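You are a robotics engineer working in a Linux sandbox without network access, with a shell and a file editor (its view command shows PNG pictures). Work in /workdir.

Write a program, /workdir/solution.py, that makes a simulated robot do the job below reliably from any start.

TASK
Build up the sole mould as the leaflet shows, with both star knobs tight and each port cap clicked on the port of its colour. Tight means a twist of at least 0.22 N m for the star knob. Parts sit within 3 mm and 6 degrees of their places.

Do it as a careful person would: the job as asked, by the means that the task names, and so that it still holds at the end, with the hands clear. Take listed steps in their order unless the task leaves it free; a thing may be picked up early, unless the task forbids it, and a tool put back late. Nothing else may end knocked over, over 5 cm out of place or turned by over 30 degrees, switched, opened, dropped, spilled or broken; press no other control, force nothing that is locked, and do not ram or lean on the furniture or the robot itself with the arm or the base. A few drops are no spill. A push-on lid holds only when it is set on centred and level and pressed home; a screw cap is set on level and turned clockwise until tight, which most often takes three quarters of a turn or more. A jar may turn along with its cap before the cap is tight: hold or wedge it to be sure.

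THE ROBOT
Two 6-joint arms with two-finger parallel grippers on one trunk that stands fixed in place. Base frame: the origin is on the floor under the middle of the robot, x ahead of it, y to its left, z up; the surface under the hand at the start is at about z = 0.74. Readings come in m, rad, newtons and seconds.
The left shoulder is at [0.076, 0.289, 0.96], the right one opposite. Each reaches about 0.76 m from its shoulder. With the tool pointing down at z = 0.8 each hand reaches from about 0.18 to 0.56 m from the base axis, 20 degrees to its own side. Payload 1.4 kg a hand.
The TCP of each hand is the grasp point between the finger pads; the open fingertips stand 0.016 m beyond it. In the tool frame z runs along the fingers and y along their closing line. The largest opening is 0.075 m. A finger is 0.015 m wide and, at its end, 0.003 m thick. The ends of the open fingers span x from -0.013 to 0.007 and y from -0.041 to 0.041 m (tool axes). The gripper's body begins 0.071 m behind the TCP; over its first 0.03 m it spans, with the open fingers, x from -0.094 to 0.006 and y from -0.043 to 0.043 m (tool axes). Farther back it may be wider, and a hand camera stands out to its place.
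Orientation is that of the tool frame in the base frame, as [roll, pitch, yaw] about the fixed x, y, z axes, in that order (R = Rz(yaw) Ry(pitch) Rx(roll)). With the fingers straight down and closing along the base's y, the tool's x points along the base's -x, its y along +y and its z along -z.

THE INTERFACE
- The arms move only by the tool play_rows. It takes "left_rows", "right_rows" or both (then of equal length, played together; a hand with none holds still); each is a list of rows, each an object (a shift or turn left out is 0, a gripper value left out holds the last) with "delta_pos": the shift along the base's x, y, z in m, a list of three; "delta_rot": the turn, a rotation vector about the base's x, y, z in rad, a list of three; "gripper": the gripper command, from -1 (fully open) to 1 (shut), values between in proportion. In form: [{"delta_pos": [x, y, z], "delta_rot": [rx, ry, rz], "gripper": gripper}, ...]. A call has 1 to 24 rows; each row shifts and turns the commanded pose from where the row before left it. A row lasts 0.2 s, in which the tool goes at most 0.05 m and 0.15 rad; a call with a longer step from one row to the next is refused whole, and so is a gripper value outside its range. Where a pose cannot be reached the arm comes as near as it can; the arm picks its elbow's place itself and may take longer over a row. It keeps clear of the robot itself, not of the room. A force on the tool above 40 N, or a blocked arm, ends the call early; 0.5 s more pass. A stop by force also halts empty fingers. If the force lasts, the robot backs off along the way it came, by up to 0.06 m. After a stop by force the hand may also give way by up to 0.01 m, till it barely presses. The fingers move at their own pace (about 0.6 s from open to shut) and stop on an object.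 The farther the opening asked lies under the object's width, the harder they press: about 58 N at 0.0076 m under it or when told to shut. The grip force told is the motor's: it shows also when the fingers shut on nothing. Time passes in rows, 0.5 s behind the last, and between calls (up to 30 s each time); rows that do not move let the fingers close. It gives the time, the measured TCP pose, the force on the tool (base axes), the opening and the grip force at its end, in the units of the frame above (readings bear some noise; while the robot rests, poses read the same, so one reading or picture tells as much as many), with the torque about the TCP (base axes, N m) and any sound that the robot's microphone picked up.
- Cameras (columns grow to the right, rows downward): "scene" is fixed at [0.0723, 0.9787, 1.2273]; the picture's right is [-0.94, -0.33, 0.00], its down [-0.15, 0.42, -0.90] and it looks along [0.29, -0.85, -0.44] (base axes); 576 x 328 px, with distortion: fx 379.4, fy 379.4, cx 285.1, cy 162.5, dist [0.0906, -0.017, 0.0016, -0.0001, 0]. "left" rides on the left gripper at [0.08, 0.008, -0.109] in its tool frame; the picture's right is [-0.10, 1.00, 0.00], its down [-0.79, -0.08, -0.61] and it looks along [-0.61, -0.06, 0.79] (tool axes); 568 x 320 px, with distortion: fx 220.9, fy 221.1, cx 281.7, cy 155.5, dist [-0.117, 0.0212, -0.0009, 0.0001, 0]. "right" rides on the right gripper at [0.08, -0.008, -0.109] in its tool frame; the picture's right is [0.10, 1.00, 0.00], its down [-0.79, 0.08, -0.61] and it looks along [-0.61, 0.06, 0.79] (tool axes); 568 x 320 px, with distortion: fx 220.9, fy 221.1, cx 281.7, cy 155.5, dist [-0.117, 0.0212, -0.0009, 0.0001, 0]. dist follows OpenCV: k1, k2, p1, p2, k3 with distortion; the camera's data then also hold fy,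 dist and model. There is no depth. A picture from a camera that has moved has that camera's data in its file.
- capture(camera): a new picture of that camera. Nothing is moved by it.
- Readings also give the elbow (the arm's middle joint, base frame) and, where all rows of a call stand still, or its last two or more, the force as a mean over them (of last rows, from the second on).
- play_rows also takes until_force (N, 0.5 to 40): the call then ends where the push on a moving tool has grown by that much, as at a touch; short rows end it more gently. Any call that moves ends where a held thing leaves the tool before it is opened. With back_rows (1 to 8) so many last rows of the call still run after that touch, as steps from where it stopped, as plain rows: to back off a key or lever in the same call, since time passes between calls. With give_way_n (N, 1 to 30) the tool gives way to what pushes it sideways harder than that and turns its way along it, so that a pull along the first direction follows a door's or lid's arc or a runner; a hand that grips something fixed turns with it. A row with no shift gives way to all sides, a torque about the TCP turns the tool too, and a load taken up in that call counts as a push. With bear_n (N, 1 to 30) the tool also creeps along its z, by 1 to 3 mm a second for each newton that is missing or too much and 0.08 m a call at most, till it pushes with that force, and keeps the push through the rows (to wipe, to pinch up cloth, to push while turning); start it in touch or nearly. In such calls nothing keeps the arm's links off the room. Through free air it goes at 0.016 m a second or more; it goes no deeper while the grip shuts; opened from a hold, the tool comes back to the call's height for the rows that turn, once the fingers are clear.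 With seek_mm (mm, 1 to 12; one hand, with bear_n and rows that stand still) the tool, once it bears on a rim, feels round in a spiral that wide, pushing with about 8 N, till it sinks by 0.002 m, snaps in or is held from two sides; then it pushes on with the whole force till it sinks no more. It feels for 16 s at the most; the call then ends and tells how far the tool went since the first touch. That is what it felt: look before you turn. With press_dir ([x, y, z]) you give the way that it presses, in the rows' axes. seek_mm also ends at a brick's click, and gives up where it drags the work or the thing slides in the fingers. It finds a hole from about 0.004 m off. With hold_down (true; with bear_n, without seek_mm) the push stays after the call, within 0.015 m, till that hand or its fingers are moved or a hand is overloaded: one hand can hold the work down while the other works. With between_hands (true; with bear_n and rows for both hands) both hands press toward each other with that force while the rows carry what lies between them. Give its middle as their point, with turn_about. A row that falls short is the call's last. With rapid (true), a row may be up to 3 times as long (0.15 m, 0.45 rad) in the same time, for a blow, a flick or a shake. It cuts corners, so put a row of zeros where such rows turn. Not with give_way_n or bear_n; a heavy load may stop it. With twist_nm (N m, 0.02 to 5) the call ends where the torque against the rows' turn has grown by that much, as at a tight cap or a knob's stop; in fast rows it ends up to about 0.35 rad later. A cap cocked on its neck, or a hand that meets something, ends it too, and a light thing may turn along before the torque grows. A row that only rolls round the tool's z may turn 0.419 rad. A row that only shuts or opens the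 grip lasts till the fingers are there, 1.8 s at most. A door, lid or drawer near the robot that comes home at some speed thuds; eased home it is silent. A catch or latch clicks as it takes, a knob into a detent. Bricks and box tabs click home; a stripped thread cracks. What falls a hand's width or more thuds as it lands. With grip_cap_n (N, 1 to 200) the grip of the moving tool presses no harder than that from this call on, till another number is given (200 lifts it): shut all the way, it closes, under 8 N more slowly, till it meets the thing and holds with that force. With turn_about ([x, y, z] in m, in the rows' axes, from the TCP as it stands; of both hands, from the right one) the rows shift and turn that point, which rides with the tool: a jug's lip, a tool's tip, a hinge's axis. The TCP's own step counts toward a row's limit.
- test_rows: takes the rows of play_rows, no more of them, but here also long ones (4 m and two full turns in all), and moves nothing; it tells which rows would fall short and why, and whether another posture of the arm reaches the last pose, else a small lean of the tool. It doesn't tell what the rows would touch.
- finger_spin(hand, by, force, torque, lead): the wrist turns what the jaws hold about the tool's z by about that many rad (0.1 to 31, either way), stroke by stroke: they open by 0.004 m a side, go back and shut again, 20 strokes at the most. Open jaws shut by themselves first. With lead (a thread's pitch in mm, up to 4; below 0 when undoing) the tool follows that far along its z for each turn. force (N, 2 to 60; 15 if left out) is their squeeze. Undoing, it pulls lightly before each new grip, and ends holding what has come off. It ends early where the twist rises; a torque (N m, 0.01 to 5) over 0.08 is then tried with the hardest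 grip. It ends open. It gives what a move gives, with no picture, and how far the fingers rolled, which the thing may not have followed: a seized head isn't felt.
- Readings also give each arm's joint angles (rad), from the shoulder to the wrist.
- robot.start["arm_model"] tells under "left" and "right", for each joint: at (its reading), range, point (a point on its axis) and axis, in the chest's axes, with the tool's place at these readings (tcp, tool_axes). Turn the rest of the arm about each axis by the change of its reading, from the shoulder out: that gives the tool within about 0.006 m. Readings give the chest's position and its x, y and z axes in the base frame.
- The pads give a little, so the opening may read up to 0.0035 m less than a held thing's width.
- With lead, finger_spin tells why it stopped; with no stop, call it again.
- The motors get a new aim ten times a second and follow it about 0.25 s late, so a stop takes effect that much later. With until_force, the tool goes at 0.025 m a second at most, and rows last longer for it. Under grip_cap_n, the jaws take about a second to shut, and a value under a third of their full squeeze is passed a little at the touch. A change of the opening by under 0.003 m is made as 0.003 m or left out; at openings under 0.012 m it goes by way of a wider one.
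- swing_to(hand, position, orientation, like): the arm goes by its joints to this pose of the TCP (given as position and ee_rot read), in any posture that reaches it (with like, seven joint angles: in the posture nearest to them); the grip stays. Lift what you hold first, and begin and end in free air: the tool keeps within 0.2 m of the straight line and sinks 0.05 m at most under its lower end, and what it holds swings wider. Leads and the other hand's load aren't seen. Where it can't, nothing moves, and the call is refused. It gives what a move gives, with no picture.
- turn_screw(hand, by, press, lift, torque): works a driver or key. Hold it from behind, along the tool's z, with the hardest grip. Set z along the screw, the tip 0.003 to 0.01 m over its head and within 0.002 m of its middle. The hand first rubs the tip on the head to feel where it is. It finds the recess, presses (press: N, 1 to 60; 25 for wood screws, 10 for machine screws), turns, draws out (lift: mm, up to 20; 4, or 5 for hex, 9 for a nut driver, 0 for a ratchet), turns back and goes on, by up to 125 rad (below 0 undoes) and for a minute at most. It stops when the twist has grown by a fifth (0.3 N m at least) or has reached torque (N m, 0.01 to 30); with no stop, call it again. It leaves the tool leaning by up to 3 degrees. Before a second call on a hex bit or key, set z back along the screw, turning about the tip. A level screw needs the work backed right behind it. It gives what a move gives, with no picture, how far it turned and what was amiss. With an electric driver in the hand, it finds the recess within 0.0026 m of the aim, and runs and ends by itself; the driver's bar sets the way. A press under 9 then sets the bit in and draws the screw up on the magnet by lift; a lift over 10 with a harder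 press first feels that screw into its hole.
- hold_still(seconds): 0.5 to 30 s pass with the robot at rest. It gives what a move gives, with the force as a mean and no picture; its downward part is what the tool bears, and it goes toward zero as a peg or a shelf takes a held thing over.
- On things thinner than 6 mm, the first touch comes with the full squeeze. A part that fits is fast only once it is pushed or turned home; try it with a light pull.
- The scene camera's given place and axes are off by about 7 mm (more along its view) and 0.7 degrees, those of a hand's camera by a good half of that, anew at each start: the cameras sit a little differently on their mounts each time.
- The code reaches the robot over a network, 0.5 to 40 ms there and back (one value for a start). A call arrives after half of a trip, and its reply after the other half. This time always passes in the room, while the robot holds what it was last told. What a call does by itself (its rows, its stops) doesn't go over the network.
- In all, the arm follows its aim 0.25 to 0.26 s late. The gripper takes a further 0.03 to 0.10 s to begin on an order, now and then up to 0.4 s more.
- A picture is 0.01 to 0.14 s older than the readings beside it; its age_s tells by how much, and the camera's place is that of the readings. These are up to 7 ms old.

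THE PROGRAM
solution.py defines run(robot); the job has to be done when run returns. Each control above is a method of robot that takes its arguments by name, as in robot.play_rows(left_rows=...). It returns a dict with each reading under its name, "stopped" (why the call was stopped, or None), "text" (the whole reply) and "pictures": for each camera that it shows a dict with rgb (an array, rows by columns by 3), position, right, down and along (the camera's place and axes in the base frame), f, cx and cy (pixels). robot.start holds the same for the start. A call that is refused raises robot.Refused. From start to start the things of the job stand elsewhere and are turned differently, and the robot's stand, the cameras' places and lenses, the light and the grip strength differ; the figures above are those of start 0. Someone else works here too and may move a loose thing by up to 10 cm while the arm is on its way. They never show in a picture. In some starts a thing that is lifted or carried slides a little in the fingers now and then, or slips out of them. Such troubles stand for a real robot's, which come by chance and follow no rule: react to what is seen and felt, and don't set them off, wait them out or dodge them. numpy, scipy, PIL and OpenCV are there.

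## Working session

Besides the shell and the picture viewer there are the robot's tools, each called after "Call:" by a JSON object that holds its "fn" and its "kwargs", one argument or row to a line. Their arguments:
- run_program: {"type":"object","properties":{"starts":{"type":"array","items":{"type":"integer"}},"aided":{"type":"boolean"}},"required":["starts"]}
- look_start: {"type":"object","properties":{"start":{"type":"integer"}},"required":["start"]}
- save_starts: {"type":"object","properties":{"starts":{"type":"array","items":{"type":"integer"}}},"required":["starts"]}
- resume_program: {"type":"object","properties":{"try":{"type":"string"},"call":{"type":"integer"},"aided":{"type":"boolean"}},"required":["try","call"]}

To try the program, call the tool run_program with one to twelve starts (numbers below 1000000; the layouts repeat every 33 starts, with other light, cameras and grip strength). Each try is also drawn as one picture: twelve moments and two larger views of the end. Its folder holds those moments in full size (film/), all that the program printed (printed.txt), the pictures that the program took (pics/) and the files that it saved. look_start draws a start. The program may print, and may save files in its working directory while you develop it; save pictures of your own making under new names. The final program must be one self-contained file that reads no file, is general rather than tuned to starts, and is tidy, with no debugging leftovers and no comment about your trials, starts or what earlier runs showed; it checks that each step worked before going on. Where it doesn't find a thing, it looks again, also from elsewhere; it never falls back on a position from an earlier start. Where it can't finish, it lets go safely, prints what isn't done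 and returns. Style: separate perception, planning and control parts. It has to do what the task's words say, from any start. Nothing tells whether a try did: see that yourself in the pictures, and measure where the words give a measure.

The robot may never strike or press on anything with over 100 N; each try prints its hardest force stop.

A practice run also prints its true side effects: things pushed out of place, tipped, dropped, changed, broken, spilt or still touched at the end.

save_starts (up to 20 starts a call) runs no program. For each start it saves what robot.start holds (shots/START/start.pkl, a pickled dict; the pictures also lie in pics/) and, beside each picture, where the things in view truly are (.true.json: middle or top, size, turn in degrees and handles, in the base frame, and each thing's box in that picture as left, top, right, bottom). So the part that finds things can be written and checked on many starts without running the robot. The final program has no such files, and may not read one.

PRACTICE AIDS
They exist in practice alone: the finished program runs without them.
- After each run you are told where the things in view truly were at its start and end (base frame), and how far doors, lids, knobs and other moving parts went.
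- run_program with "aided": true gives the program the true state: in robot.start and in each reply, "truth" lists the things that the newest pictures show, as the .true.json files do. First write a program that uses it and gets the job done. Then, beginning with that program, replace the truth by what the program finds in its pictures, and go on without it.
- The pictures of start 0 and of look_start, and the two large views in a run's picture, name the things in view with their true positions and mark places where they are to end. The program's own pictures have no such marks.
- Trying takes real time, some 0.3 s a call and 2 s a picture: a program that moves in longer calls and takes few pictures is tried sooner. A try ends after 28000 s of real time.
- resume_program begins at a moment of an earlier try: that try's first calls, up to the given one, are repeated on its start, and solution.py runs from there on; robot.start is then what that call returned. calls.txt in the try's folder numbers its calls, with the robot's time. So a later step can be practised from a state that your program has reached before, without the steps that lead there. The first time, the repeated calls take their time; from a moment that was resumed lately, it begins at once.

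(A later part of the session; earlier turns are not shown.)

```bash
cd /workdir && cat src/e_scene.py
```

```text
# Ranges of log(red / green), log(blue / green) and log(green), all relative to the table's colour.
# A fourth range, where there is one, tells yellow from brown.
PAINTS = {
    'metal': [(-.04, .08), (-.04, .08), (-1., .8)],
    'steel': [(-.04, .2), (-.27, .08), (-1.1, .5)],
    'brass': [(.04, .4), (-1.6, -.3), (-1.7, .5), (-3, -.2)],
    'slate': [(-.11, -.01), (.05, .17), (-1.3, -.4)],
    'black': [(-.06, .09), (-.06, .09), (-3, -.7)],
    'red': [(.65, 2.5), (-.5, .4), (-3, 0)],
    'blue': [(-2, -.35), (.33, 1.5), (-2, .2)],
    'wood': [(.12, .45), (-.42, -.12), (-1.5, .2)],
    'table': [(-.04, .04), (-.04, .04), (-.3, .3)],
    'paper': [(.02, .09), (-.12, -.025), (-.5, .4)],
}


def likeness(colours, paint):
    """How well colours, taken relative to the table's, match a paint: from 0 to 1."""
    red, green, blue = np.moveaxis(np.log(colours + .02), -1, 0)
    values = red - green, blue - green, green, 3 * red + 2 * blue - 5 * green
    return np.exp(-.5 * sum(((value - np.clip(value, low, high)) / min((high - low) / 4, .1)) ** 2
                            for value, (low, high) in zip(values, PAINTS[paint])))


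def slots(colours):
    """How much a top view shows thin dark lines on a lighter ground: from 0 to 1."""
    grey = colours[..., 1]
    ground = cv2.morphologyEx(grey, cv2.MORPH_CLOSE, np.ones((3, 3)))
    return np.clip(6 * (1 - grey / (ground + .02)) - .4, 0, 1)


def end_evidence(view, kind, T, blockers):
    """How clearly a picture shows the spotted and the plain end of a round part where pose T has them: 1 at best."""
    spotted, plain, radius = kind.ends
    evidence = 0
    for z, other, sign in ((spotted, plain, 1), (plain, spotted, -1)):
        points = apply(T, np.c_[np.vstack([circle(0, 0, 1.2, 4), circle(0, 0, radius, 12)]), np.full(16, z)] * MM)
        away = view.camera[:3, 3] - points[0]
        sharpness = np.sign(z - other) * (T[:3, 2] @ away) / norm(away) ** 2 * radius * MM * view.focal[0]
        if sharpness > 2 and view.shows(points, blockers).mean() > .85:
            colours = np.log(view.sample(view.rgb, view.project(points)[None])[0] + 12.)
            unlike = norm(colours[:4].mean(0) - np.median(colours[4:], 0))
            evidence += sign * np.clip(unlike / .3 - 1, -1, 1) * min(1, (sharpness - 2) / 2.5)
    return evidence


def rod_evidence(view, T, blockers):
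    """How clearly a picture shows a smooth stripe where pose T has a lying pin, and none beyond its ends: 1 at best."""
    axis = apply(T, np.outer(np.arange(-18, 77, 1.25), (0, 0, MM)))
    across = unit(np.cross(T[:3, 2], view.camera[:3, 3] - axis))[:, None] * np.arange(-6.25, 6.3, 1.25)[:, None] * MM
    grey = np.log(view.sample(view.rgb, view.project(axis[:, None] + across)).mean(2) + 12)
    lengthwise, crosswise = ((slope ** 2).mean(1).reshape(-1, 4).mean(1) for slope in np.gradient(grey))
    stripe = np.clip((crosswise - 3 * lengthwise) / (crosswise + lengthwise + .002), 0, 1)
    shown = view.shows(axis[2::4], blockers)
    inner = stripe[4:-4][shown[4:-4]]
    if len(inner) > 5:
        yield max(0, inner.mean() - max((stripe * shown)[:3].mean(), (stripe * shown)[-3:].mean()))


def barrel_is_broken(view, T):
    """Whether a picture shows a sharp step along a held pin in pose T; away from the fingers a true barrel is smooth."""
    eye = apply(inv(T), view.camera[:3, 3])
    margin = 6 + 5 * min(3, abs(eye[2] - 29 * MM) / norm(eye[:2]))
    axis = apply(T, np.outer(np.arange(margin, 58 - margin, .5), (0, 0, MM)))
    across = unit(np.cross(T[:3, 2], view.camera[:3, 3] - axis))[:, None] * np.linspace(-1.5, 1.5, 5)[:, None] * MM
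    colours = np.log(view.sample(view.rgb, view.project(axis[:, None] + across)).mean(1) + 12)
    shown = view.shows(axis, view.blockers) & (norm(axis - view.tool[:3, 3]) > 18 * MM)
    return (norm(colours[4:] - colours[:-4]) * shown[4:] * shown[:-4]).max() > .4


def grid_points(x0, x1, y0, y1, step, z=0.):
    return np.dstack(np.meshgrid(np.arange(x0, x1 + step / 2, step), np.arange(y0, y1 + step / 2, step), z)).reshape(-1, 3)


def outline_template(kind, yaw):
    """Points and weights that match the edge field and the paint of a part lying flat in a top view."""
    T = kind.resting(0, 0, 0, yaw, 0)
    points, tangents = kind.shape.outline(apply(inv(T), (0, 0, 1)))
    edges = np.c_[-doubled((tangents @ T[:3, :3].T)[:, :2]), np.zeros(len(points))] / len(points)
    return apply(T, np.vstack([points, kind.body])), np.vstack([edges, [(0, 0, .2 / len(kind.body))] * len(kind.body)])


def doubt_about(T, point, mm, degrees):
    """A doubt given in the base's axes about a point of a body, as the covariance of the body's twist."""
    A = adjoint(inv(T) @ shift(*apply(T, point)))
    return A @ spread(np.array(mm), np.array(degrees)) @ A.T


class Relief:
    """The height of some bodies above each place of the table."""
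    CORNER, STEP, CELLS = np.array([-.2, -.8]), 2 * MM, (900, 600)

    def __init__(self, bodies):
        self.height = np.full(self.CELLS, TABLE, np.float32)
        for shape, T in bodies:
            for corners in shape.corners:
                points = apply(T, corners)
                cells = np.clip((points[:, :2] - self.CORNER) / self.STEP, 0, np.array(self.CELLS[::-1]) - 1)
                low, high = cells.min(0).astype(int), cells.max(0).astype(int) + 2
                patch = self.height[low[1]:high[1], low[0]:high[0]]
                layer = np.zeros_like(patch)
                cv2.fillConvexPoly(layer, cv2.convexHull(np.int32((cells - low) * 16)), float(points[:, 2].max()), shift=4)
                np.maximum(patch, layer, out=patch)

    def widened(self, margin):
        n = 2 * round(abs(margin) / self.STEP) + 1
        wider = copy.copy(self)
        wider.height = (cv2.dilate if margin > 0 else cv2.erode)(self.height, cv2.getStructuringElement(cv2.MORPH_ELLIPSE, (n, n)))
        return wider

    def at(self, points):
        x, y = (np.clip((points[..., k] - self.CORNER[k]) / self.STEP + .5, 0, self.CELLS[1 - k] - 1).astype(np.int32)
                for k in (0, 1))
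        return self.height[y, x]

    def clearance(self, poses, points):
        """For each pose, the least height of some points of that frame above the relief."""
        points = np.float32(np.c_[points, np.ones(len(points))])
        least = [np.zeros(0)]
        for k in range(0, len(poses), 400):
            placed = (np.float32(poses[k:k + 400, :3]) @ points.T).transpose(0, 2, 1)
            least.append((placed[..., 2] - self.at(placed)).min(1))
        return np.concatenate(least)

    def bears(self, kind, T, margin):
        """Whether a part in that pose lies on the relief, neither in it nor above it, if its place may be off by a margin."""
        corners = apply(T, kind.corners)
        heights = self.at(corners + np.c_[circle(0, 0, margin, 8), np.zeros(8)][:, None])
        gap = corners[:, 2] - heights
        return gap.min() < kind.props[0] + 3 * MM and gap.max(0).min() > (-9 if kind.radius > .02 else -3) * MM

    def levels(self, points):
        """The heights under some points, the most frequent first, without the rare ones."""
        heights, counts = np.unique(self.at(points), return_counts=True)
        return [float(heights[k]) for k in np.argsort(-counts)[:3] if counts[k] > .04 * len(points)]


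class Part:
    """One part of the mould. Its pose is None while it is not known; once seated it follows the base."""

    def __init__(self, kind):
        self.name, self.kind = kind, KINDS[kind]
        self.pose = self.spot = self.seat = self.hand = self.grasp = None
        self.down = None        # the way of its weight in the tool frame when it was last seen held

    @property
    def loose(self):
        return self.pose is not None and self.seat is None and not self.hand

    @property
    def missing(self):
        return self.pose is None and self.seat is None and not self.hand

    def lay(self, T):
        self.pose, self.spot = T, apply(T, self.kind.middle)


class Probe:
    """Scores many places of a part at once against one picture, by its edges and its paint."""

    def __init__(self, view, kind, point, surroundings):
        self.view, self.kind, self.blockers = view, kind, view.blockers + surroundings
        reach = np.array(list(itertools.product((-1, 1), repeat=3))) * (kind.radius + .015)
        image, self.corner = view.crop(view.project(point + reach), 2)
        self.paint = np.float32(likeness(image / view.white, kind.paint))

    def scores(self, T, shifts):
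        edges = Edges(self.view, self.kind.shape, T, self.blockers)
        body = apply(T, self.kind.body[::1 + len(self.kind.body) // 14])
        body = body[self.view.shows(body, self.blockers)]
        if not len(body):
            return np.zeros(len(shifts))
        paint = View.sample(self.paint, self.view.project(body + shifts[:, None]) - self.corner).mean(1)
        return (edges.agreement(np.c_[shifts @ T[:3, :3], 0 * shifts], 1.2) - .2 * len(edges.points)) * paint


SLIDE = np.r_[np.full(3, 6 * MM), np.array([2, 8, 2]) * DEG]       # how far a part may slide in the fingers
Find = namedtuple('Find', 'score pose share paint contrast ends')


class Scene:
    """What is known of the table, and how that is read from the hand cameras' pictures."""
    REGION = (.14, .78, -.46, .8)

    def __init__(self, calibration, kinds):
        self.calibration, self.parts = calibration, [Part(kind) for kind in kinds]
        self.leaflet, self.table, self.whites = None, None, {}
        self.hints = {}     # by kind of part: places and yaws at which a closer look may find a missing one
        self.mishaps = []   # tool poses at which the present step has gone wrong
        self.voids = []     # places at which the fingers have closed on nothing

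    @property
    def base(self):
        return self.calibration.mark('base')

    def pose_of(self, part):
        return part.pose if part.seat is None else self.base @ part.seat

    def fixtures(self, but=None):
        marks = [(LANDMARKS[name], self.calibration.mark(name)) for name in self.calibration.marks]
        return marks + [(p.kind.shape, self.pose_of(p)) for p in self.parts if p.seat is not None and p is not but]

    def bodies(self, but=None):
        return self.fixtures(but) + [(p.kind.shape, p.pose) for p in self.parts if p.loose and p is not but]

    def relief(self, but=None):
        return Relief(self.bodies(but) + [(PLATFORM, np.eye(4))] + [(LEAFLET, self.leaflet)] * (self.leaflet is not None))

    def surroundings(self, point, radius, but=None):
        """The solids near a point that may hide something there."""
        pieces = []
        for shape, T in self.bodies(but):
            pieces += [planes @ inv(T) + (0, 0, 0, .3 * MM) for planes in shape.solids.pieces
                       if (planes @ np.r_[apply(inv(T), point), 1]).max() < radius + .05]
        return Solids(pieces)

    def locate(self, views):
        for view in views:
            self.calibration.locate(view)
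            view.white = self.whites.get(view.hand)

    # ---- the landmarks, and the calibration that they give -----------------------------

    def calibrate(self, views):
        """Finds the landmarks, and from them where the cameras truly were. Tells whether the mould base is in sight."""
        self.calibration.sightings.clear()
        self.locate(views)
        for hand in HANDS:
            self.sight_fingers([v for v in views if v.hand == hand])
        self.calibration.solve(2, robust=False)
        self.locate(views)
        if not self.find_base(views):
            return False
        self.whites = {hand: self.table_colour([v for v in views if v.hand == hand]) for hand in HANDS}
        self.locate(views)
        self.find_boards(views)
        for _ in range(3):
            del self.calibration.sightings[len(HANDS):]
            for view, name in itertools.product(views, LANDMARKS):
                fit = fit_pose([view], LANDMARKS[name], self.calibration.mark(name), spread(2, .5), reaches=(5, 3, 2, 1.5))
                if fit.hits > max(20, .4 * fit.edges):
                    self.calibration.add(view, name, fit)
            self.calibration.solve(3)
            self.locate(views)
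        self.calibration.carry_on(0)
        self.find_leaflet(views)
        self.find_table(views)
        return True

    def sight_fingers(self, views):
        """The fingers stay put in a hand's pictures, while all else changes."""
        view = copy.copy(views[0])
        view.rgb = np.sort([v.rgb for v in views], 0)[int(.8 * len(views))]
        shape, doubt = gripper_shape(view.width), self.calibration.doubt_of(view, 'fingers')
        T = search_pose([view], shape, view.tool, doubt, own_gripper=False)
        self.calibration.add(view, 'fingers', fit_pose([view], shape, T, doubt, own_gripper=False))

    @staticmethod
    def table_colour(views):
        colours = []
        for view in views:
            colour, quality = view.look_at(grid_points(.25, .65, -.35, .6, .01, TABLE)[None])
            colour = colour[quality > 0]
            if len(colour):
                colours.append(np.median(colour[colour[:, 1] >= np.percentile(colour[:, 1], 70)], 0))
        return np.median(colours, 0)

    @staticmethod
    def base_fits(view):
        """Good fits of the base that start from a red and a blue spot at the ports' distance."""
        red, green, blue = np.moveaxis(view.rgb.astype(float), 2, 0)
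        spots = []
        for mask in ((red > 1.9 * green) & (red > 1.6 * blue) & (red > 60), (blue > 2 * red) & (blue > 1.4 * green) & (blue > 60)):
            _, _, stats, middles = cv2.connectedComponentsWithStats(mask.astype(np.uint8))
            spots.append([m for m, area in zip(middles[1:], stats[1:, 4]) if 15 <= area <= 1500])
        for pair in itertools.product(*spots):
            a, b = view.on_plane(pair, TABLE + BASE_HEIGHT * MM)
            if abs(norm(b - a) / norm(np.subtract(*PORTS.values()) * MM) - 1) < .15:
                T = flat(*(a + b) / 2, np.arctan2(*(b - a)[1::-1])) @ shift(y=-PORTS['red'][1] * MM)
                T = search_pose([view], LANDMARKS['base'], T, spread(np.array([4, 4, 12]), np.array([3, 3, 1.5])))
                fit = fit_pose([view], LANDMARKS['base'], T, spread(20, 5), reaches=(6, 4, 3, 2, 1.5))
                if fit.hits > max(80, .75 * fit.edges):
                    yield fit

    def find_base(self, views):
        calibration, shape = self.calibration, LANDMARKS['base']
        fits = {view: fit for view in views for fit in self.base_fits(view)}
        if not fits:
            return False
        best = max(fits.values(), key=lambda fit: fit.hits).pose
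        calibration.marks['base'] = flat(*best[:2, 3], TABLE + BASE_HEIGHT * MM, yaw_of(best))
        for view, fit in fits.items():
            calibration.add(view, 'base', fit)
        calibration.solve(3, robust=False)
        calibration.solve(2)
        shown = {view: len(Edges(view, shape, self.base, view.blockers).points) for view in views if view not in fits}
< truncated lines 299-397 >
...score + 2 else flat_find

    def examine(self, views, part, spot, yaw, ground):
        """The best account of a part lying within a centimetre or so of a spot."""
        kind = part.kind
        levels = ground.levels(spot * (1, 1, 0) + grid_points(-1, 1, -1, 1, .25) * min(kind.radius, .04))
        point = np.r_[spot[:2], levels[0] + kind.middle[2]]
        surroundings = self.surroundings(point, kind.radius, part)
        views = self.best_views(views, kind, point, surroundings)
        probes = [Probe(view, kind, point, surroundings) for view in views[:3]]
        shifts, step, guesses = grid_points(-12, 12, -12, 12, 1.5) * MM, min(18 * DEG, 4 * MM / kind.radius), []
        shifts = shifts[norm(shifts) < 13.5 * MM]
        for level, prop, pitch in itertools.product(levels if views else [], kind.props, kind.rests):
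            for a in kind.yaws(pitch, step) if yaw is None else yaw + np.add.outer((0, np.pi), (-step, 0, step)).ravel():
                T = kind.resting(*spot[:2], level + prop, a, pitch)
                score = sum(probe.scores(T, shifts) for probe in probes)
                T = shift(*shifts[score.argmax()]) @ T
                if ground.bears(kind, T, 6 * MM):
                    guesses.append((score.max(), pitch, T))
        guesses.sort(key=lambda guess: -guess[0])
        guesses = guesses[:2] + [g for g in guesses[2:] if kind.symmetry == 1 or g[1] not in (guesses[0][1], guesses[1][1])][:1]
        finds = [self.settle_fit(views, kind, T, surroundings, ground) for score, _, T in guesses if score > .6 * guesses[0][0] > 0]
        if kind.ends:
            over = shift(*kind.middle) @ turn(1, np.pi) @ shift(*-kind.middle)
            finds += [self.settle_fit(views, kind, find.pose @ over, surroundings, ground) for find in finds[:1]]
        return max(finds, key=lambda find: find.score, default=None)

    @staticmethod
    def spots(top, kind, free):
        """Places, with yaws where they tell, at which a top view looks like a part of this kind."""
        like = top.mean(lambda colours: likeness(colours, kind.paint))[..., 0]
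        if kind.slotted or kind.paint not in ('metal', 'steel'):
            marks = top.mean(slots)[..., 0] * like * free if kind.slotted else like * free
            size = .3 * kind.radius / top.step
            response = cv2.GaussianBlur(marks, (0, 0), size) - cv2.GaussianBlur(marks, (0, 0), 4 * size)
            peaks = top.peaks(response * free, 0 * response, 4 if kind.slotted else 6, .02)
            yield from ((T[:3, 3], None) for score, T in peaks if score > max(.07, .25 * peaks[0][0]))
        if kind.paint in ('metal', 'steel', 'slate'):
            if kind.paint == 'steel':
                channels = top.mean(lambda colours: np.log(colours[..., 1] + .05))
                stripe = grid_points(-.024, .024, -.004, .004, top.step)
                weights = np.cos(stripe[:, 1:2] / .004 * np.pi)
                weights -= weights.mean()
                template, pitch = lambda yaw: (apply(turn(2, yaw), stripe), 6 * weights / len(stripe)), np.pi / 2
            else:
                channels = np.dstack([top.field * top.free[..., None], like])
                template, pitch = functools.partial(outline_template, kind), 0
            score, yaw = top.match(channels, template, kind.yaws(pitch, 2 * top.step / kind.radius))
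            yield from ((T[:3, 3], yaw_of(T) if kind.symmetry else None)
                        for score, T in top.peaks(score * free, yaw, 5 if kind.paint == 'steel' else 3, .02) if score > .35)

    def top_views(self, views, region, ground):
        """A fine top view for the small parts and a coarse one for the large, without what is known there."""
        broad = ground.widened(-18 * MM).widened(18 * MM)
        tops = [TopView(views, region, TABLE + z * MM, step * MM, broad) for z, step in ((17, 2), (29, 3.5))]
        for top in tops:
            top.free = top.seen & self.on_table(top.points, 0)
            on_base = apply(inv(self.base), top.points)[..., :2] / MM
            top.mould = (abs(on_base) < (141, 81)).all(-1)
            for port in PORTS.values():
                top.free &= norm(on_base - port) > 16
            steps = cv2.morphologyEx(ground.at(top.points), cv2.MORPH_GRADIENT, np.ones((7, 7))) > MM
            top.field = top.mean(lambda colours: edge_field(170 * colours, 1.2), 2)
            top.field *= (np.where(steps, .4, 1) * self.on_table(top.points, .012))[..., None]
        return tops

    def on_table(self, points, margin):
        inside = (points[..., :2] @ self.table[:, :2].T + self.table[:, 2]).max(-1) < -margin
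        if self.leaflet is not None:
            x, y, _ = np.moveaxis(apply(inv(self.leaflet), points), -1, 0)
            inside &= (x < -margin) | (abs(y) > .225 + margin)
        return inside

    def is_precarious(self, part):
        """Whether a round part lies on its side at the brink of a board, and near the table's edge."""
        if not part.loose or part.kind.symmetry or abs(part.pose[2, 2]) > .5 or self.on_table(part.spot, .1):
            return False
        ground = Relief(self.fixtures())
        return ground.widened(-8 * MM).at(part.spot) < ground.at(part.spot) - 4 * MM

    def find_table(self, views):
        top = TopView(views, self.REGION, TABLE, 5 * MM)
        bare = top.mean(lambda colours: likeness(colours, 'table'))[..., 0] > .5
        bare = cv2.morphologyEx(np.uint8(bare), cv2.MORPH_OPEN, np.ones((5, 5))) > 0
        marks = [apply(T, shape.corners[0]) for shape, T in self.fixtures()]
        self.table = hull(np.vstack([top.points[bare]] + marks)[:, :2])

    def rack_places(self, name):
        places = {'pin': [(*p, 0) for p in RACK_PINS], 'sprue': [(*RACK_SPRUE, RACK_HEIGHT - 8)]}.get(name, [])
        return [self.calibration.mark('parts board') @ shift(*np.array(p) * MM) for p in places]

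    def confirm(self, views, part, T, doubt):
        """Fits a part where it is expected."""
        point = apply(T, part.kind.middle)
        surroundings = self.surroundings(point, part.kind.radius, part)
        views = self.best_views(views, part.kind, point, surroundings)
        return self.judge(views, part.kind, fit_pose(views, part.kind.shape, T, doubt, surroundings), surroundings)

    @staticmethod
    def slides(part, view):
        """The twists about the point of contact by which a held part may be seen to have slid: along its weight, or any way if it is heavy."""
        kind, grasp = part.kind, part.grasp
        ray = unit(grasp.touch - (inv(view.tool) @ view.camera)[:3, 3])
        moves = [unit(way * (1, 0, 1)) * length * MM for way in (-view.tool[2, :3], part.down) for length in np.arange(-5, 25.1, 1.25)]
        moves = [move for move in moves if norm(np.cross(move, ray)) > max(1.5 * MM, .3 * norm(move))]
        moves += list(np.roll(grid_points(-7.5, 10, -10, 10, 1.25), -1, 1) * MM) if kind.mass or kind.symmetry > 1 else []
        pads = np.roll(grid_points(0, 15, -5, 5, 5), -1, 1) * MM
        moves = [move for move in moves if kind.shape.solids.distance(apply(grasp.tool, pads - move)).min() < MM]
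        turns = list(itertools.product((0,), (-2, 0, 2), (-2, 0, 2) if kind.symmetry == 1 else (0,)))
        return np.array([np.r_[move, np.array(angles) * DEG] for move in moves + [np.zeros(3)] for angles in turns])

    def in_hand(self, views, part, doubt):
        """Fits a part between the fingers, once as it was held and once as it may have slid. Poses are in the tool frame.

        The doubt is about the point of contact. The second find is None unless it is clearly the better one.
        """
        kind, contact, slides = part.kind, part.grasp.held @ part.grasp.contact, self.slides(part, views[0])
        A, back, views = adjoint(part.grasp.contact), inv(part.grasp.contact), [view.from_tool() for view in views]

        def broken(T):
            return part.name == 'pin' and all(barrel_is_broken(view, T) for view in views)

        steady = self.judge(views, kind, fit_pose(views, kind.shape, part.grasp.held, A @ doubt @ A.T), Solids([]))
        guesses, refuted = [], broken(steady.pose)
        for pitch, spin in itertools.product(np.arange(-18, 19, 6) * DEG if kind.symmetry == 1 else (0,),
                                             kind.yaws(0, 9 * DEG) if kind.symmetry > 1 else (0,)):
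            T = contact @ turn(1, pitch) @ back @ turn(2, spin)
            edges = [Edges(view, kind.shape, T, view.blockers) for view in views]
            twists = slides @ adjoint(inv(T) @ contact).T
            score = sum(e.agreement(twists, 1.5) for e in edges) / np.sqrt(sum(len(e.points) for e in edges) + 20)
            score -= (((slides + (0, 0, 0, 0, pitch, 0)) / SLIDE) ** 2).sum(1) / 10 * (not refuted)
            guesses += [(score[k], T @ from_twist(twists[k])) for k in np.argsort(-score)[:40]]
        T = next((T for _, T in sorted(guesses, key=lambda guess: -guess[0]) if not broken(T)), None)
        if T is None:
            return steady, None
        A = adjoint(inv(T) @ contact)
        slid = self.judge(views, kind, fit_pose(views, kind.shape, T, A @ spread(np.array([.8, .4, .8]), 1.5) @ A.T, reaches=(3, 2, 1.5)), Solids([]))
        better = slid.share > max(steady.share + (.08 if kind.mass else .2), .55) and slid.paint > .8 * steady.paint
        return steady, slid if better or refuted and slid.share > .4 else None

    def on_seat(self, views, part, seat, entry):
        """Fits a part that stands on its seat, or up to the height of its entry, or cocked there. Gives the find and its height."""
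        kind, seat = part.kind, self.base @ seat
        surroundings = self.surroundings(seat[:3, 3], kind.radius, part)

        def fitted(T, mm, degrees, reaches):
            fit = fit_pose(views, kind.shape, T, spread(np.array(mm), degrees), surroundings, reaches)
            return self.judge(views, kind, fit, surroundings)

        guesses = [shift(z=z) @ seat for z in np.arange(0, entry + 4 * MM, 2.5 * MM)]
        for z in np.arange(4 * MM, entry + 4 * MM, 10 * MM) if kind.symmetry == 1 else ():
            doubt = doubt_about(seat, kind.middle, (.7, .7, 3), np.array([1, 1, .1]) * .3 / kind.radius)
            guesses.append(search_pose(views, kind.shape, shift(z=z) @ seat, doubt, surroundings, (3, 2, 1.5)))
        finds = [fitted(T, (.4, .4, 1), .5, (2, 1.5)) for T in guesses]
        find = max(finds, key=lambda find: find.share - .1 * (find is not finds[0]))
        if not kind.symmetry and find.share < .6 and max(find.paint for find in finds) > .4:
            guesses = [seat @ shift(z=entry - 3 * MM) @ turn(2, yaw) @ turn(1, sway / kind.radius)
                       for yaw in np.arange(0, 360, 45) * DEG for sway in (2.3 * MM, 4.6 * MM)]
            cocked = [fitted(T, (1.5, 1.5, 2), 8, (4, 3, 2, 1.5)) for T in guesses]
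            find = max(cocked + [find], key=lambda other: other.share + .2 * (other is find))
        return find, (apply(find.pose, kind.middle) - apply(seat, kind.middle))[2]

    def gone(self, views):
        """The loose parts whose places these pictures show bare."""
        for part in self.parts:
            if part.loose:
                points, likes = apply(part.pose, part.kind.body), []
                for view in views:
                    if norm(view.camera[:3, 3] - points[0]) < .3 and view.shows(points, view.blockers).all():
                        if view.shows(points, self.surroundings(points.mean(0), .05, part)).mean() > .7:
                            likes.append(likeness(view.colours(view.project(points)), part.kind.paint).mean())
                if likes and max(likes) < .1:
                    yield part

    def taken(self, kind, T, but=None):
        """Whether something else is known to be there, or nothing at all."""
        points = apply(T, kind.body)
        if sum(norm(void - apply(T, kind.middle)) < kind.radius for void in self.voids) > 1:
            return True
        others = [(p.kind, self.pose_of(p)) for p in self.parts if p is not but and not p.hand and self.pose_of(p) is not None]
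        return any((other.shape.solids.placed(U).distance(points) < 0).mean() > .25
                   or (kind.shape.solids.placed(T).distance(apply(U, other.body)) < 0).mean() > .25 for other, U in others)

    def search(self, views, region=REGION, wanted=None):
        """Looks in some pictures for all parts whose place is not known, for the large ones first."""
        ground = Relief(self.fixtures())
        tops = self.top_views(views, region, ground)
        for name, kind in sorted(KINDS.items(), key=lambda item: -np.ptp(item[1].corners[:, :2])):
            missing = sorted((p for p in self.parts if p.name == name and p.missing), key=lambda p: p is wanted)
            if not missing:
                continue
            part, top, tried = missing[-1], tops[int(kind.radius > .05)], []
            self.cover(tops)
            self.assign(missing, [self.confirm(views, part, T, doubt_about(T, (0, 0, 0), (1.5, 1.5, .4), (1.5, 1.5, 1)))
                                  for T in self.rack_places(name)])
            for area in (~top.mould, top.mould):
                for spot, yaw in self.spots(top, kind, top.free & area) if missing or part is wanted else []:
                    good = [f for _, f in tried if f and kind.accepts(f, .1) and not self.taken(kind, f.pose)]
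                    if yaw is not None and len(good) >= len(missing):
                        break
                    if not any(norm((apply(f.pose, kind.middle) - spot)[:2]) < .012 for f in good):
                        tried.append((spot, self.examine(views, part, spot, yaw, ground)))
                self.assign(missing, [find for _, find in tried])
            tried.sort(key=lambda t: -t[1].share * t[1].paint if t[1] else -.15)
            self.hints[name] = [(apply(f.pose, kind.middle), yaw_of(f.pose)) if f and f.paint > .3 else (spot, None) for spot, f in tried
                                if (missing or f and kind.accepts(f, -.1)) and not (f and self.taken(kind, f.pose))][:5]

    def cover(self, tops):
        """Takes the places of the known parts out of the search."""
        for part, top in itertools.product(self.parts, tops):
            if part.loose:
                middle = apply(part.pose, part.kind.middle)
                near = top.free & (norm(top.points - middle) < part.kind.radius + .02)
                top.free[near] = part.kind.shape.solids.placed(part.pose).distance(top.points[near] * (1, 1, 0) + middle * (0, 0, 1)) > 2 * MM

    def assign(self, missing, finds):
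        """Gives the best finds to the missing parts of a kind, and takes those off the list."""
        for find in sorted(filter(None, finds), key=lambda find: -find.share * min(find.paint, .7) * (1 + find.contrast)):
            if missing and missing[0].kind.accepts(find) and not self.taken(missing[0].kind, find.pose):
                missing.pop().lay(find.pose)
```

```bash
cd /workdir && sed -n 250,300p src/h_job.py; echo -------; sed -n 296,400p src/e_scene.py
```

```text
        What looks like a slide has to show against a second background too.
        """
        arm, views, doubt = self.arms[part.hand], [self.look(part.hand)], spread(np.array(mm), np.array(degrees))
        steady, slid = self.scene.in_hand(views, part, doubt)
        if slid and not part.kind.mass:
            T = arm.tool
            arm.lift(20 * MM)
            views.append(self.look(part.hand))
            arm.line(T, 7 * MM)
            steady, slid = self.scene.in_hand(views, part, doubt)
        find, view = slid or steady, views[0]
        self.note('  in hand', len(views), 'SLID' if slid else '', f'{find.share:.2f} p{find.paint:.2f} e{find.ends:.1f}', show(difference(find.pose @ part.grasp.contact, part.grasp.held @ part.grasp.contact)),
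                  'base', None if view.base is None else show(difference(view.base, self.scene.base))[:3])
        self.keep('hand', part.name, views, view.tool @ find.pose)
        part.grasp, part.down = part.grasp._replace(tool=inv(find.pose)), -view.tool[2, :3]
        return self.scene.base if view.base is None else view.base

    def correct_grasp(self, part, rise):
        """Takes note that a held part is higher than it looks: it is nearer to the camera, along the same ray."""
        tool, T = self.arms[part.hand].tool, self.held_pose(part)
        ray = apply(T, part.kind.middle) - (tool @ self.scene.calibration.mount(part.hand))[:3, 3]
        part.grasp = part.grasp._replace(tool=inv(shift(*ray * rise / min(ray[2], -.6 * norm(ray))) @ T) @ tool)

    def held_pose(self, part):
        return self.arms[part.hand].tool @ part.grasp.held

    def let_go(self, part, pressing=False):
        """Opens the fingers and lifts them clear, as a rule after taking the strain out of the arm.

        Fingers that keep pressing open in small steps, so that their tips do not jerk what lies below.
        """
        arm = self.arms[part.hand]
        if not pressing:
            arm.bear(arm.tool, part.kind.mass * GRAVITY)
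        part.lay(self.held_pose(part))
        part.hand = None
        for width in np.linspace(arm.width, min(part.grasp.opening, part.grasp.width + 14 * MM), 5 if pressing else 2)[1:]:
            arm.open(width)
        arm.withdraw(HOVER)

    def set_down(self, part, T):
        arm, kind = self.arms[part.hand], part.kind
        self.travel(part.hand, shift(z=25 * MM) @ T @ part.grasp.tool)
        self.check_grasp(part)
        arm.line(shift(z=7 * MM) @ T @ part.grasp.tool)
        arm.lower(T @ part.grasp.tool, apply(T, kind.middle), lambda height: 0)
        self.let_go(part)
        pitch = min(kind.rests, key=lambda pitch: abs(pitch - lean_of(T)))
        part.lay(kind.resting(*part.spot[:2], apply(T, kind.corners)[:, 2].min(),
                              np.arctan2(-T[1, 2], -T[0, 2]) if np.sin(pitch) > .1 else yaw_of(T), pitch))
-------
        calibration.solve(3, robust=False)
        calibration.solve(2)
        shown = {view: len(Edges(view, shape, self.base, view.blockers).points) for view in views if view not in fits}
        for view in sorted((v for v in shown if shown[v] >= 40), key=shown.get, reverse=True):
            calibration.locate(view)
            doubt = calibration.doubt_of(view, 'base')
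            T = search_pose([view], shape, self.base, doubt) if np.trace(doubt[:3, :3]) > (2 * MM) ** 2 else self.base
            fit = fit_pose([view], shape, T, 4 * doubt + spread(1, .3), reaches=(5, 3, 2, 1.5))
            if fit.hits > max(30, .6 * fit.edges):
                calibration.add(view, 'base', fit)
                calibration.solve(1)
        calibration.solve(3)
        return True

    def find_boards(self, views):
        top = TopView(views, self.REGION, TABLE + BOARD_HEIGHT * MM, 4 * MM)
        channels = top.mean(lambda c: (likeness(c, 'wood')[..., None] > .7) * (c[..., :1] > (0, .75)), 2)
        for name, has_rack in (('parts board', True), ('plates board', False)):
            x, y, _ = LANDMARKS[name].corners[0].max(0)
            points = grid_points(-x - .026, x + .026, -y - .026, y + .026, top.step)
            inside = (abs(points[:, :2]) < (x, y)).all(1)
            weights = np.c_[np.where(inside, 1, -2), 4 * has_rack * inside * (abs(points[:, 0] - RACK_SPRUE[0] * MM) < .015)]
            score, yaw = top.match(channels, lambda a: (apply(turn(2, a), points), weights),
                                   np.arange(-90, 270 if has_rack else 90, 2) * DEG)
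            T = top.peaks(score, yaw, 1, .1)[0][1]
            doubt = doubt_about(T, (0, 0, 0), (8, 8, .01), (.01, .01, 2))
            T = search_pose(views, LANDMARKS[name], T, doubt, blurs=(3, 2))
            T = fit_pose(views, LANDMARKS[name], T, doubt, reaches=(5, 4, 3, 2)).pose
            self.calibration.marks[name] = flat(*T[:2, 3], top.corner[2], yaw_of(T))
            channels[(abs(apply(inv(T), top.points)[..., :2]) < (x + .02, y + .02)).all(-1)] = 0

    def find_leaflet(self, views):
        top = TopView(views, (.4, .85, *self.REGION[2:]), TABLE, 4 * MM)
        points = grid_points(-.03, .03, -.24, .24, top.step)
        weights = np.where((points[:, :1] > 0) & (abs(points[:, 1:2]) < .21), 1., -1.)
        score, yaw = top.match(top.mean(lambda c: likeness(c, 'paper')), lambda a: (apply(turn(2, a), points), weights),
                               np.arange(-40, 41) * DEG)
        score, T = top.peaks(score, yaw, 1, .1)[0]
        self.leaflet = T if score > .15 * (weights > 0).sum() else None

    def follow(self, view, held=Solids([])):
        """Keeps the calibration up to date with a new picture. Gives the base's pose as that picture shows it."""
        self.locate([view])
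        calibration, seen = self.calibration, None
        calibration.carry_on(.004)
        hiding = sum((p.kind.shape.solids.placed(self.pose_of(p), 1.5 * MM) for p in self.parts
                      if not p.hand and self.pose_of(p) is not None), held)
        for name, shape in LANDMARKS.items():
            T, doubt = calibration.mark(name), calibration.doubt_of(view, name)
            fit = fit_pose([view], shape, T, 4 * doubt, hiding, (5, 3, 2, 1.5))
            if fit.hits > max(20, .45 * fit.edges):
                calibration.add(view, name, fit)
                seen = inv(view.camera) @ fit.pose if name == 'base' else seen
        calibration.solve()
        self.locate([view])
        return None if seen is None else view.camera @ seen

    # ---- the loose parts -----------------------------------------------------------------

    def best_views(self, views, kind, point, surroundings, count=5):
        """A few near views that show a place, from as different sides as there are."""
        probes = point + np.vstack([np.eye(3), -np.eye(3)[:2]]) * .7 * kind.radius * (1, 1, .3)
        worth = {v: v.shows(probes, v.blockers + surroundings).mean() ** 2 / norm(v.camera[:3, 3] - point) ** 2 for v in views}
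        chosen = []
        while len(chosen) < count and worth and max(worth.values()) > 0:
            chosen.append(max(worth, key=worth.get))
            del worth[chosen[-1]]
            for view in worth:
                worth[view] *= min(1, .5 + norm(unit(view.camera[:3, 3] - point) - unit(chosen[-1].camera[:3, 3] - point)))
        return chosen

    @staticmethod
    def judge(views, kind, fit, surroundings):
        """Rates a fit by its edges, by the colour within them and by how that colour ends at them."""
        points, inner, steps = apply(fit.pose, kind.body), [[0]], [[0]]
        for view in views:
            def like(pixels):
                return likeness(view.colours(pixels), kind.paint)

            edges = Edges(view, kind.shape, fit.pose, view.blockers + surroundings)
            inner.append(like(view.project(points[view.shows(points, view.blockers + surroundings)])))
            steps.append(abs(like(edges.pixels + 2 * edges.normals) - like(edges.pixels - 2 * edges.normals)))
        paint, contrast = np.concatenate(inner).mean(), np.concatenate(steps).mean()
        ends = sum(end_evidence(view, kind, fit.pose, view.blockers + surroundings) for view in views) if kind.ends else 0
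        hits = fit.hits
        if kind.paint == 'steel' and abs(fit.pose[2, 2]) < .5:
            rods = [rod for view in views for rod in rod_evidence(view, fit.pose, view.blockers + surroundings)]
            hits = .35 * hits + .75 * fit.edges * np.mean(rods or [0])
        return Find((hits - .4 * fit.edges + 10 * ends) * paint, fit.pose, hits / max(fit.edges, 6 + 8 * len(views)), paint, contrast, ends)

    def settle_fit(self, views, kind, T, surroundings, ground):
        """Fits a part that rests near pose T. On uneven ground it may lean."""
        corners = apply(T, kind.corners)
        level = np.ptp(ground.widened(4 * MM).at(corners)) < MM and abs(corners[:, 2].min() - ground.at(corners[0])) < 2 * MM
        finds = [fit_pose(views, kind.shape, T, doubt_about(T, kind.middle, (3, 3, .4), (.4, .4, 8)), surroundings)]
        if not level:
            lean = min(12., .012 / kind.radius / DEG / 2)
            doubt = doubt_about(T, kind.middle, (2.5, 2.5, 3), (lean, lean, min(5., lean)))
            T = search_pose(views, kind.shape, T, doubt, surroundings, (2.5, 1.5, 1))
            finds.append(fit_pose(views, kind.shape, T, doubt, surroundings, (3, 2, 1.5)))
        flat_find, *leaning = (self.judge(views, kind, fit, surroundings) for fit in finds)
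        return leaning[0] if leaning and leaning[0].score > 1.1 * flat_find.score + 2 else flat_find

    def examine(self, views, part, spot, yaw, ground):
        """The best account of a part lying within a centimetre or so of a spot."""
```

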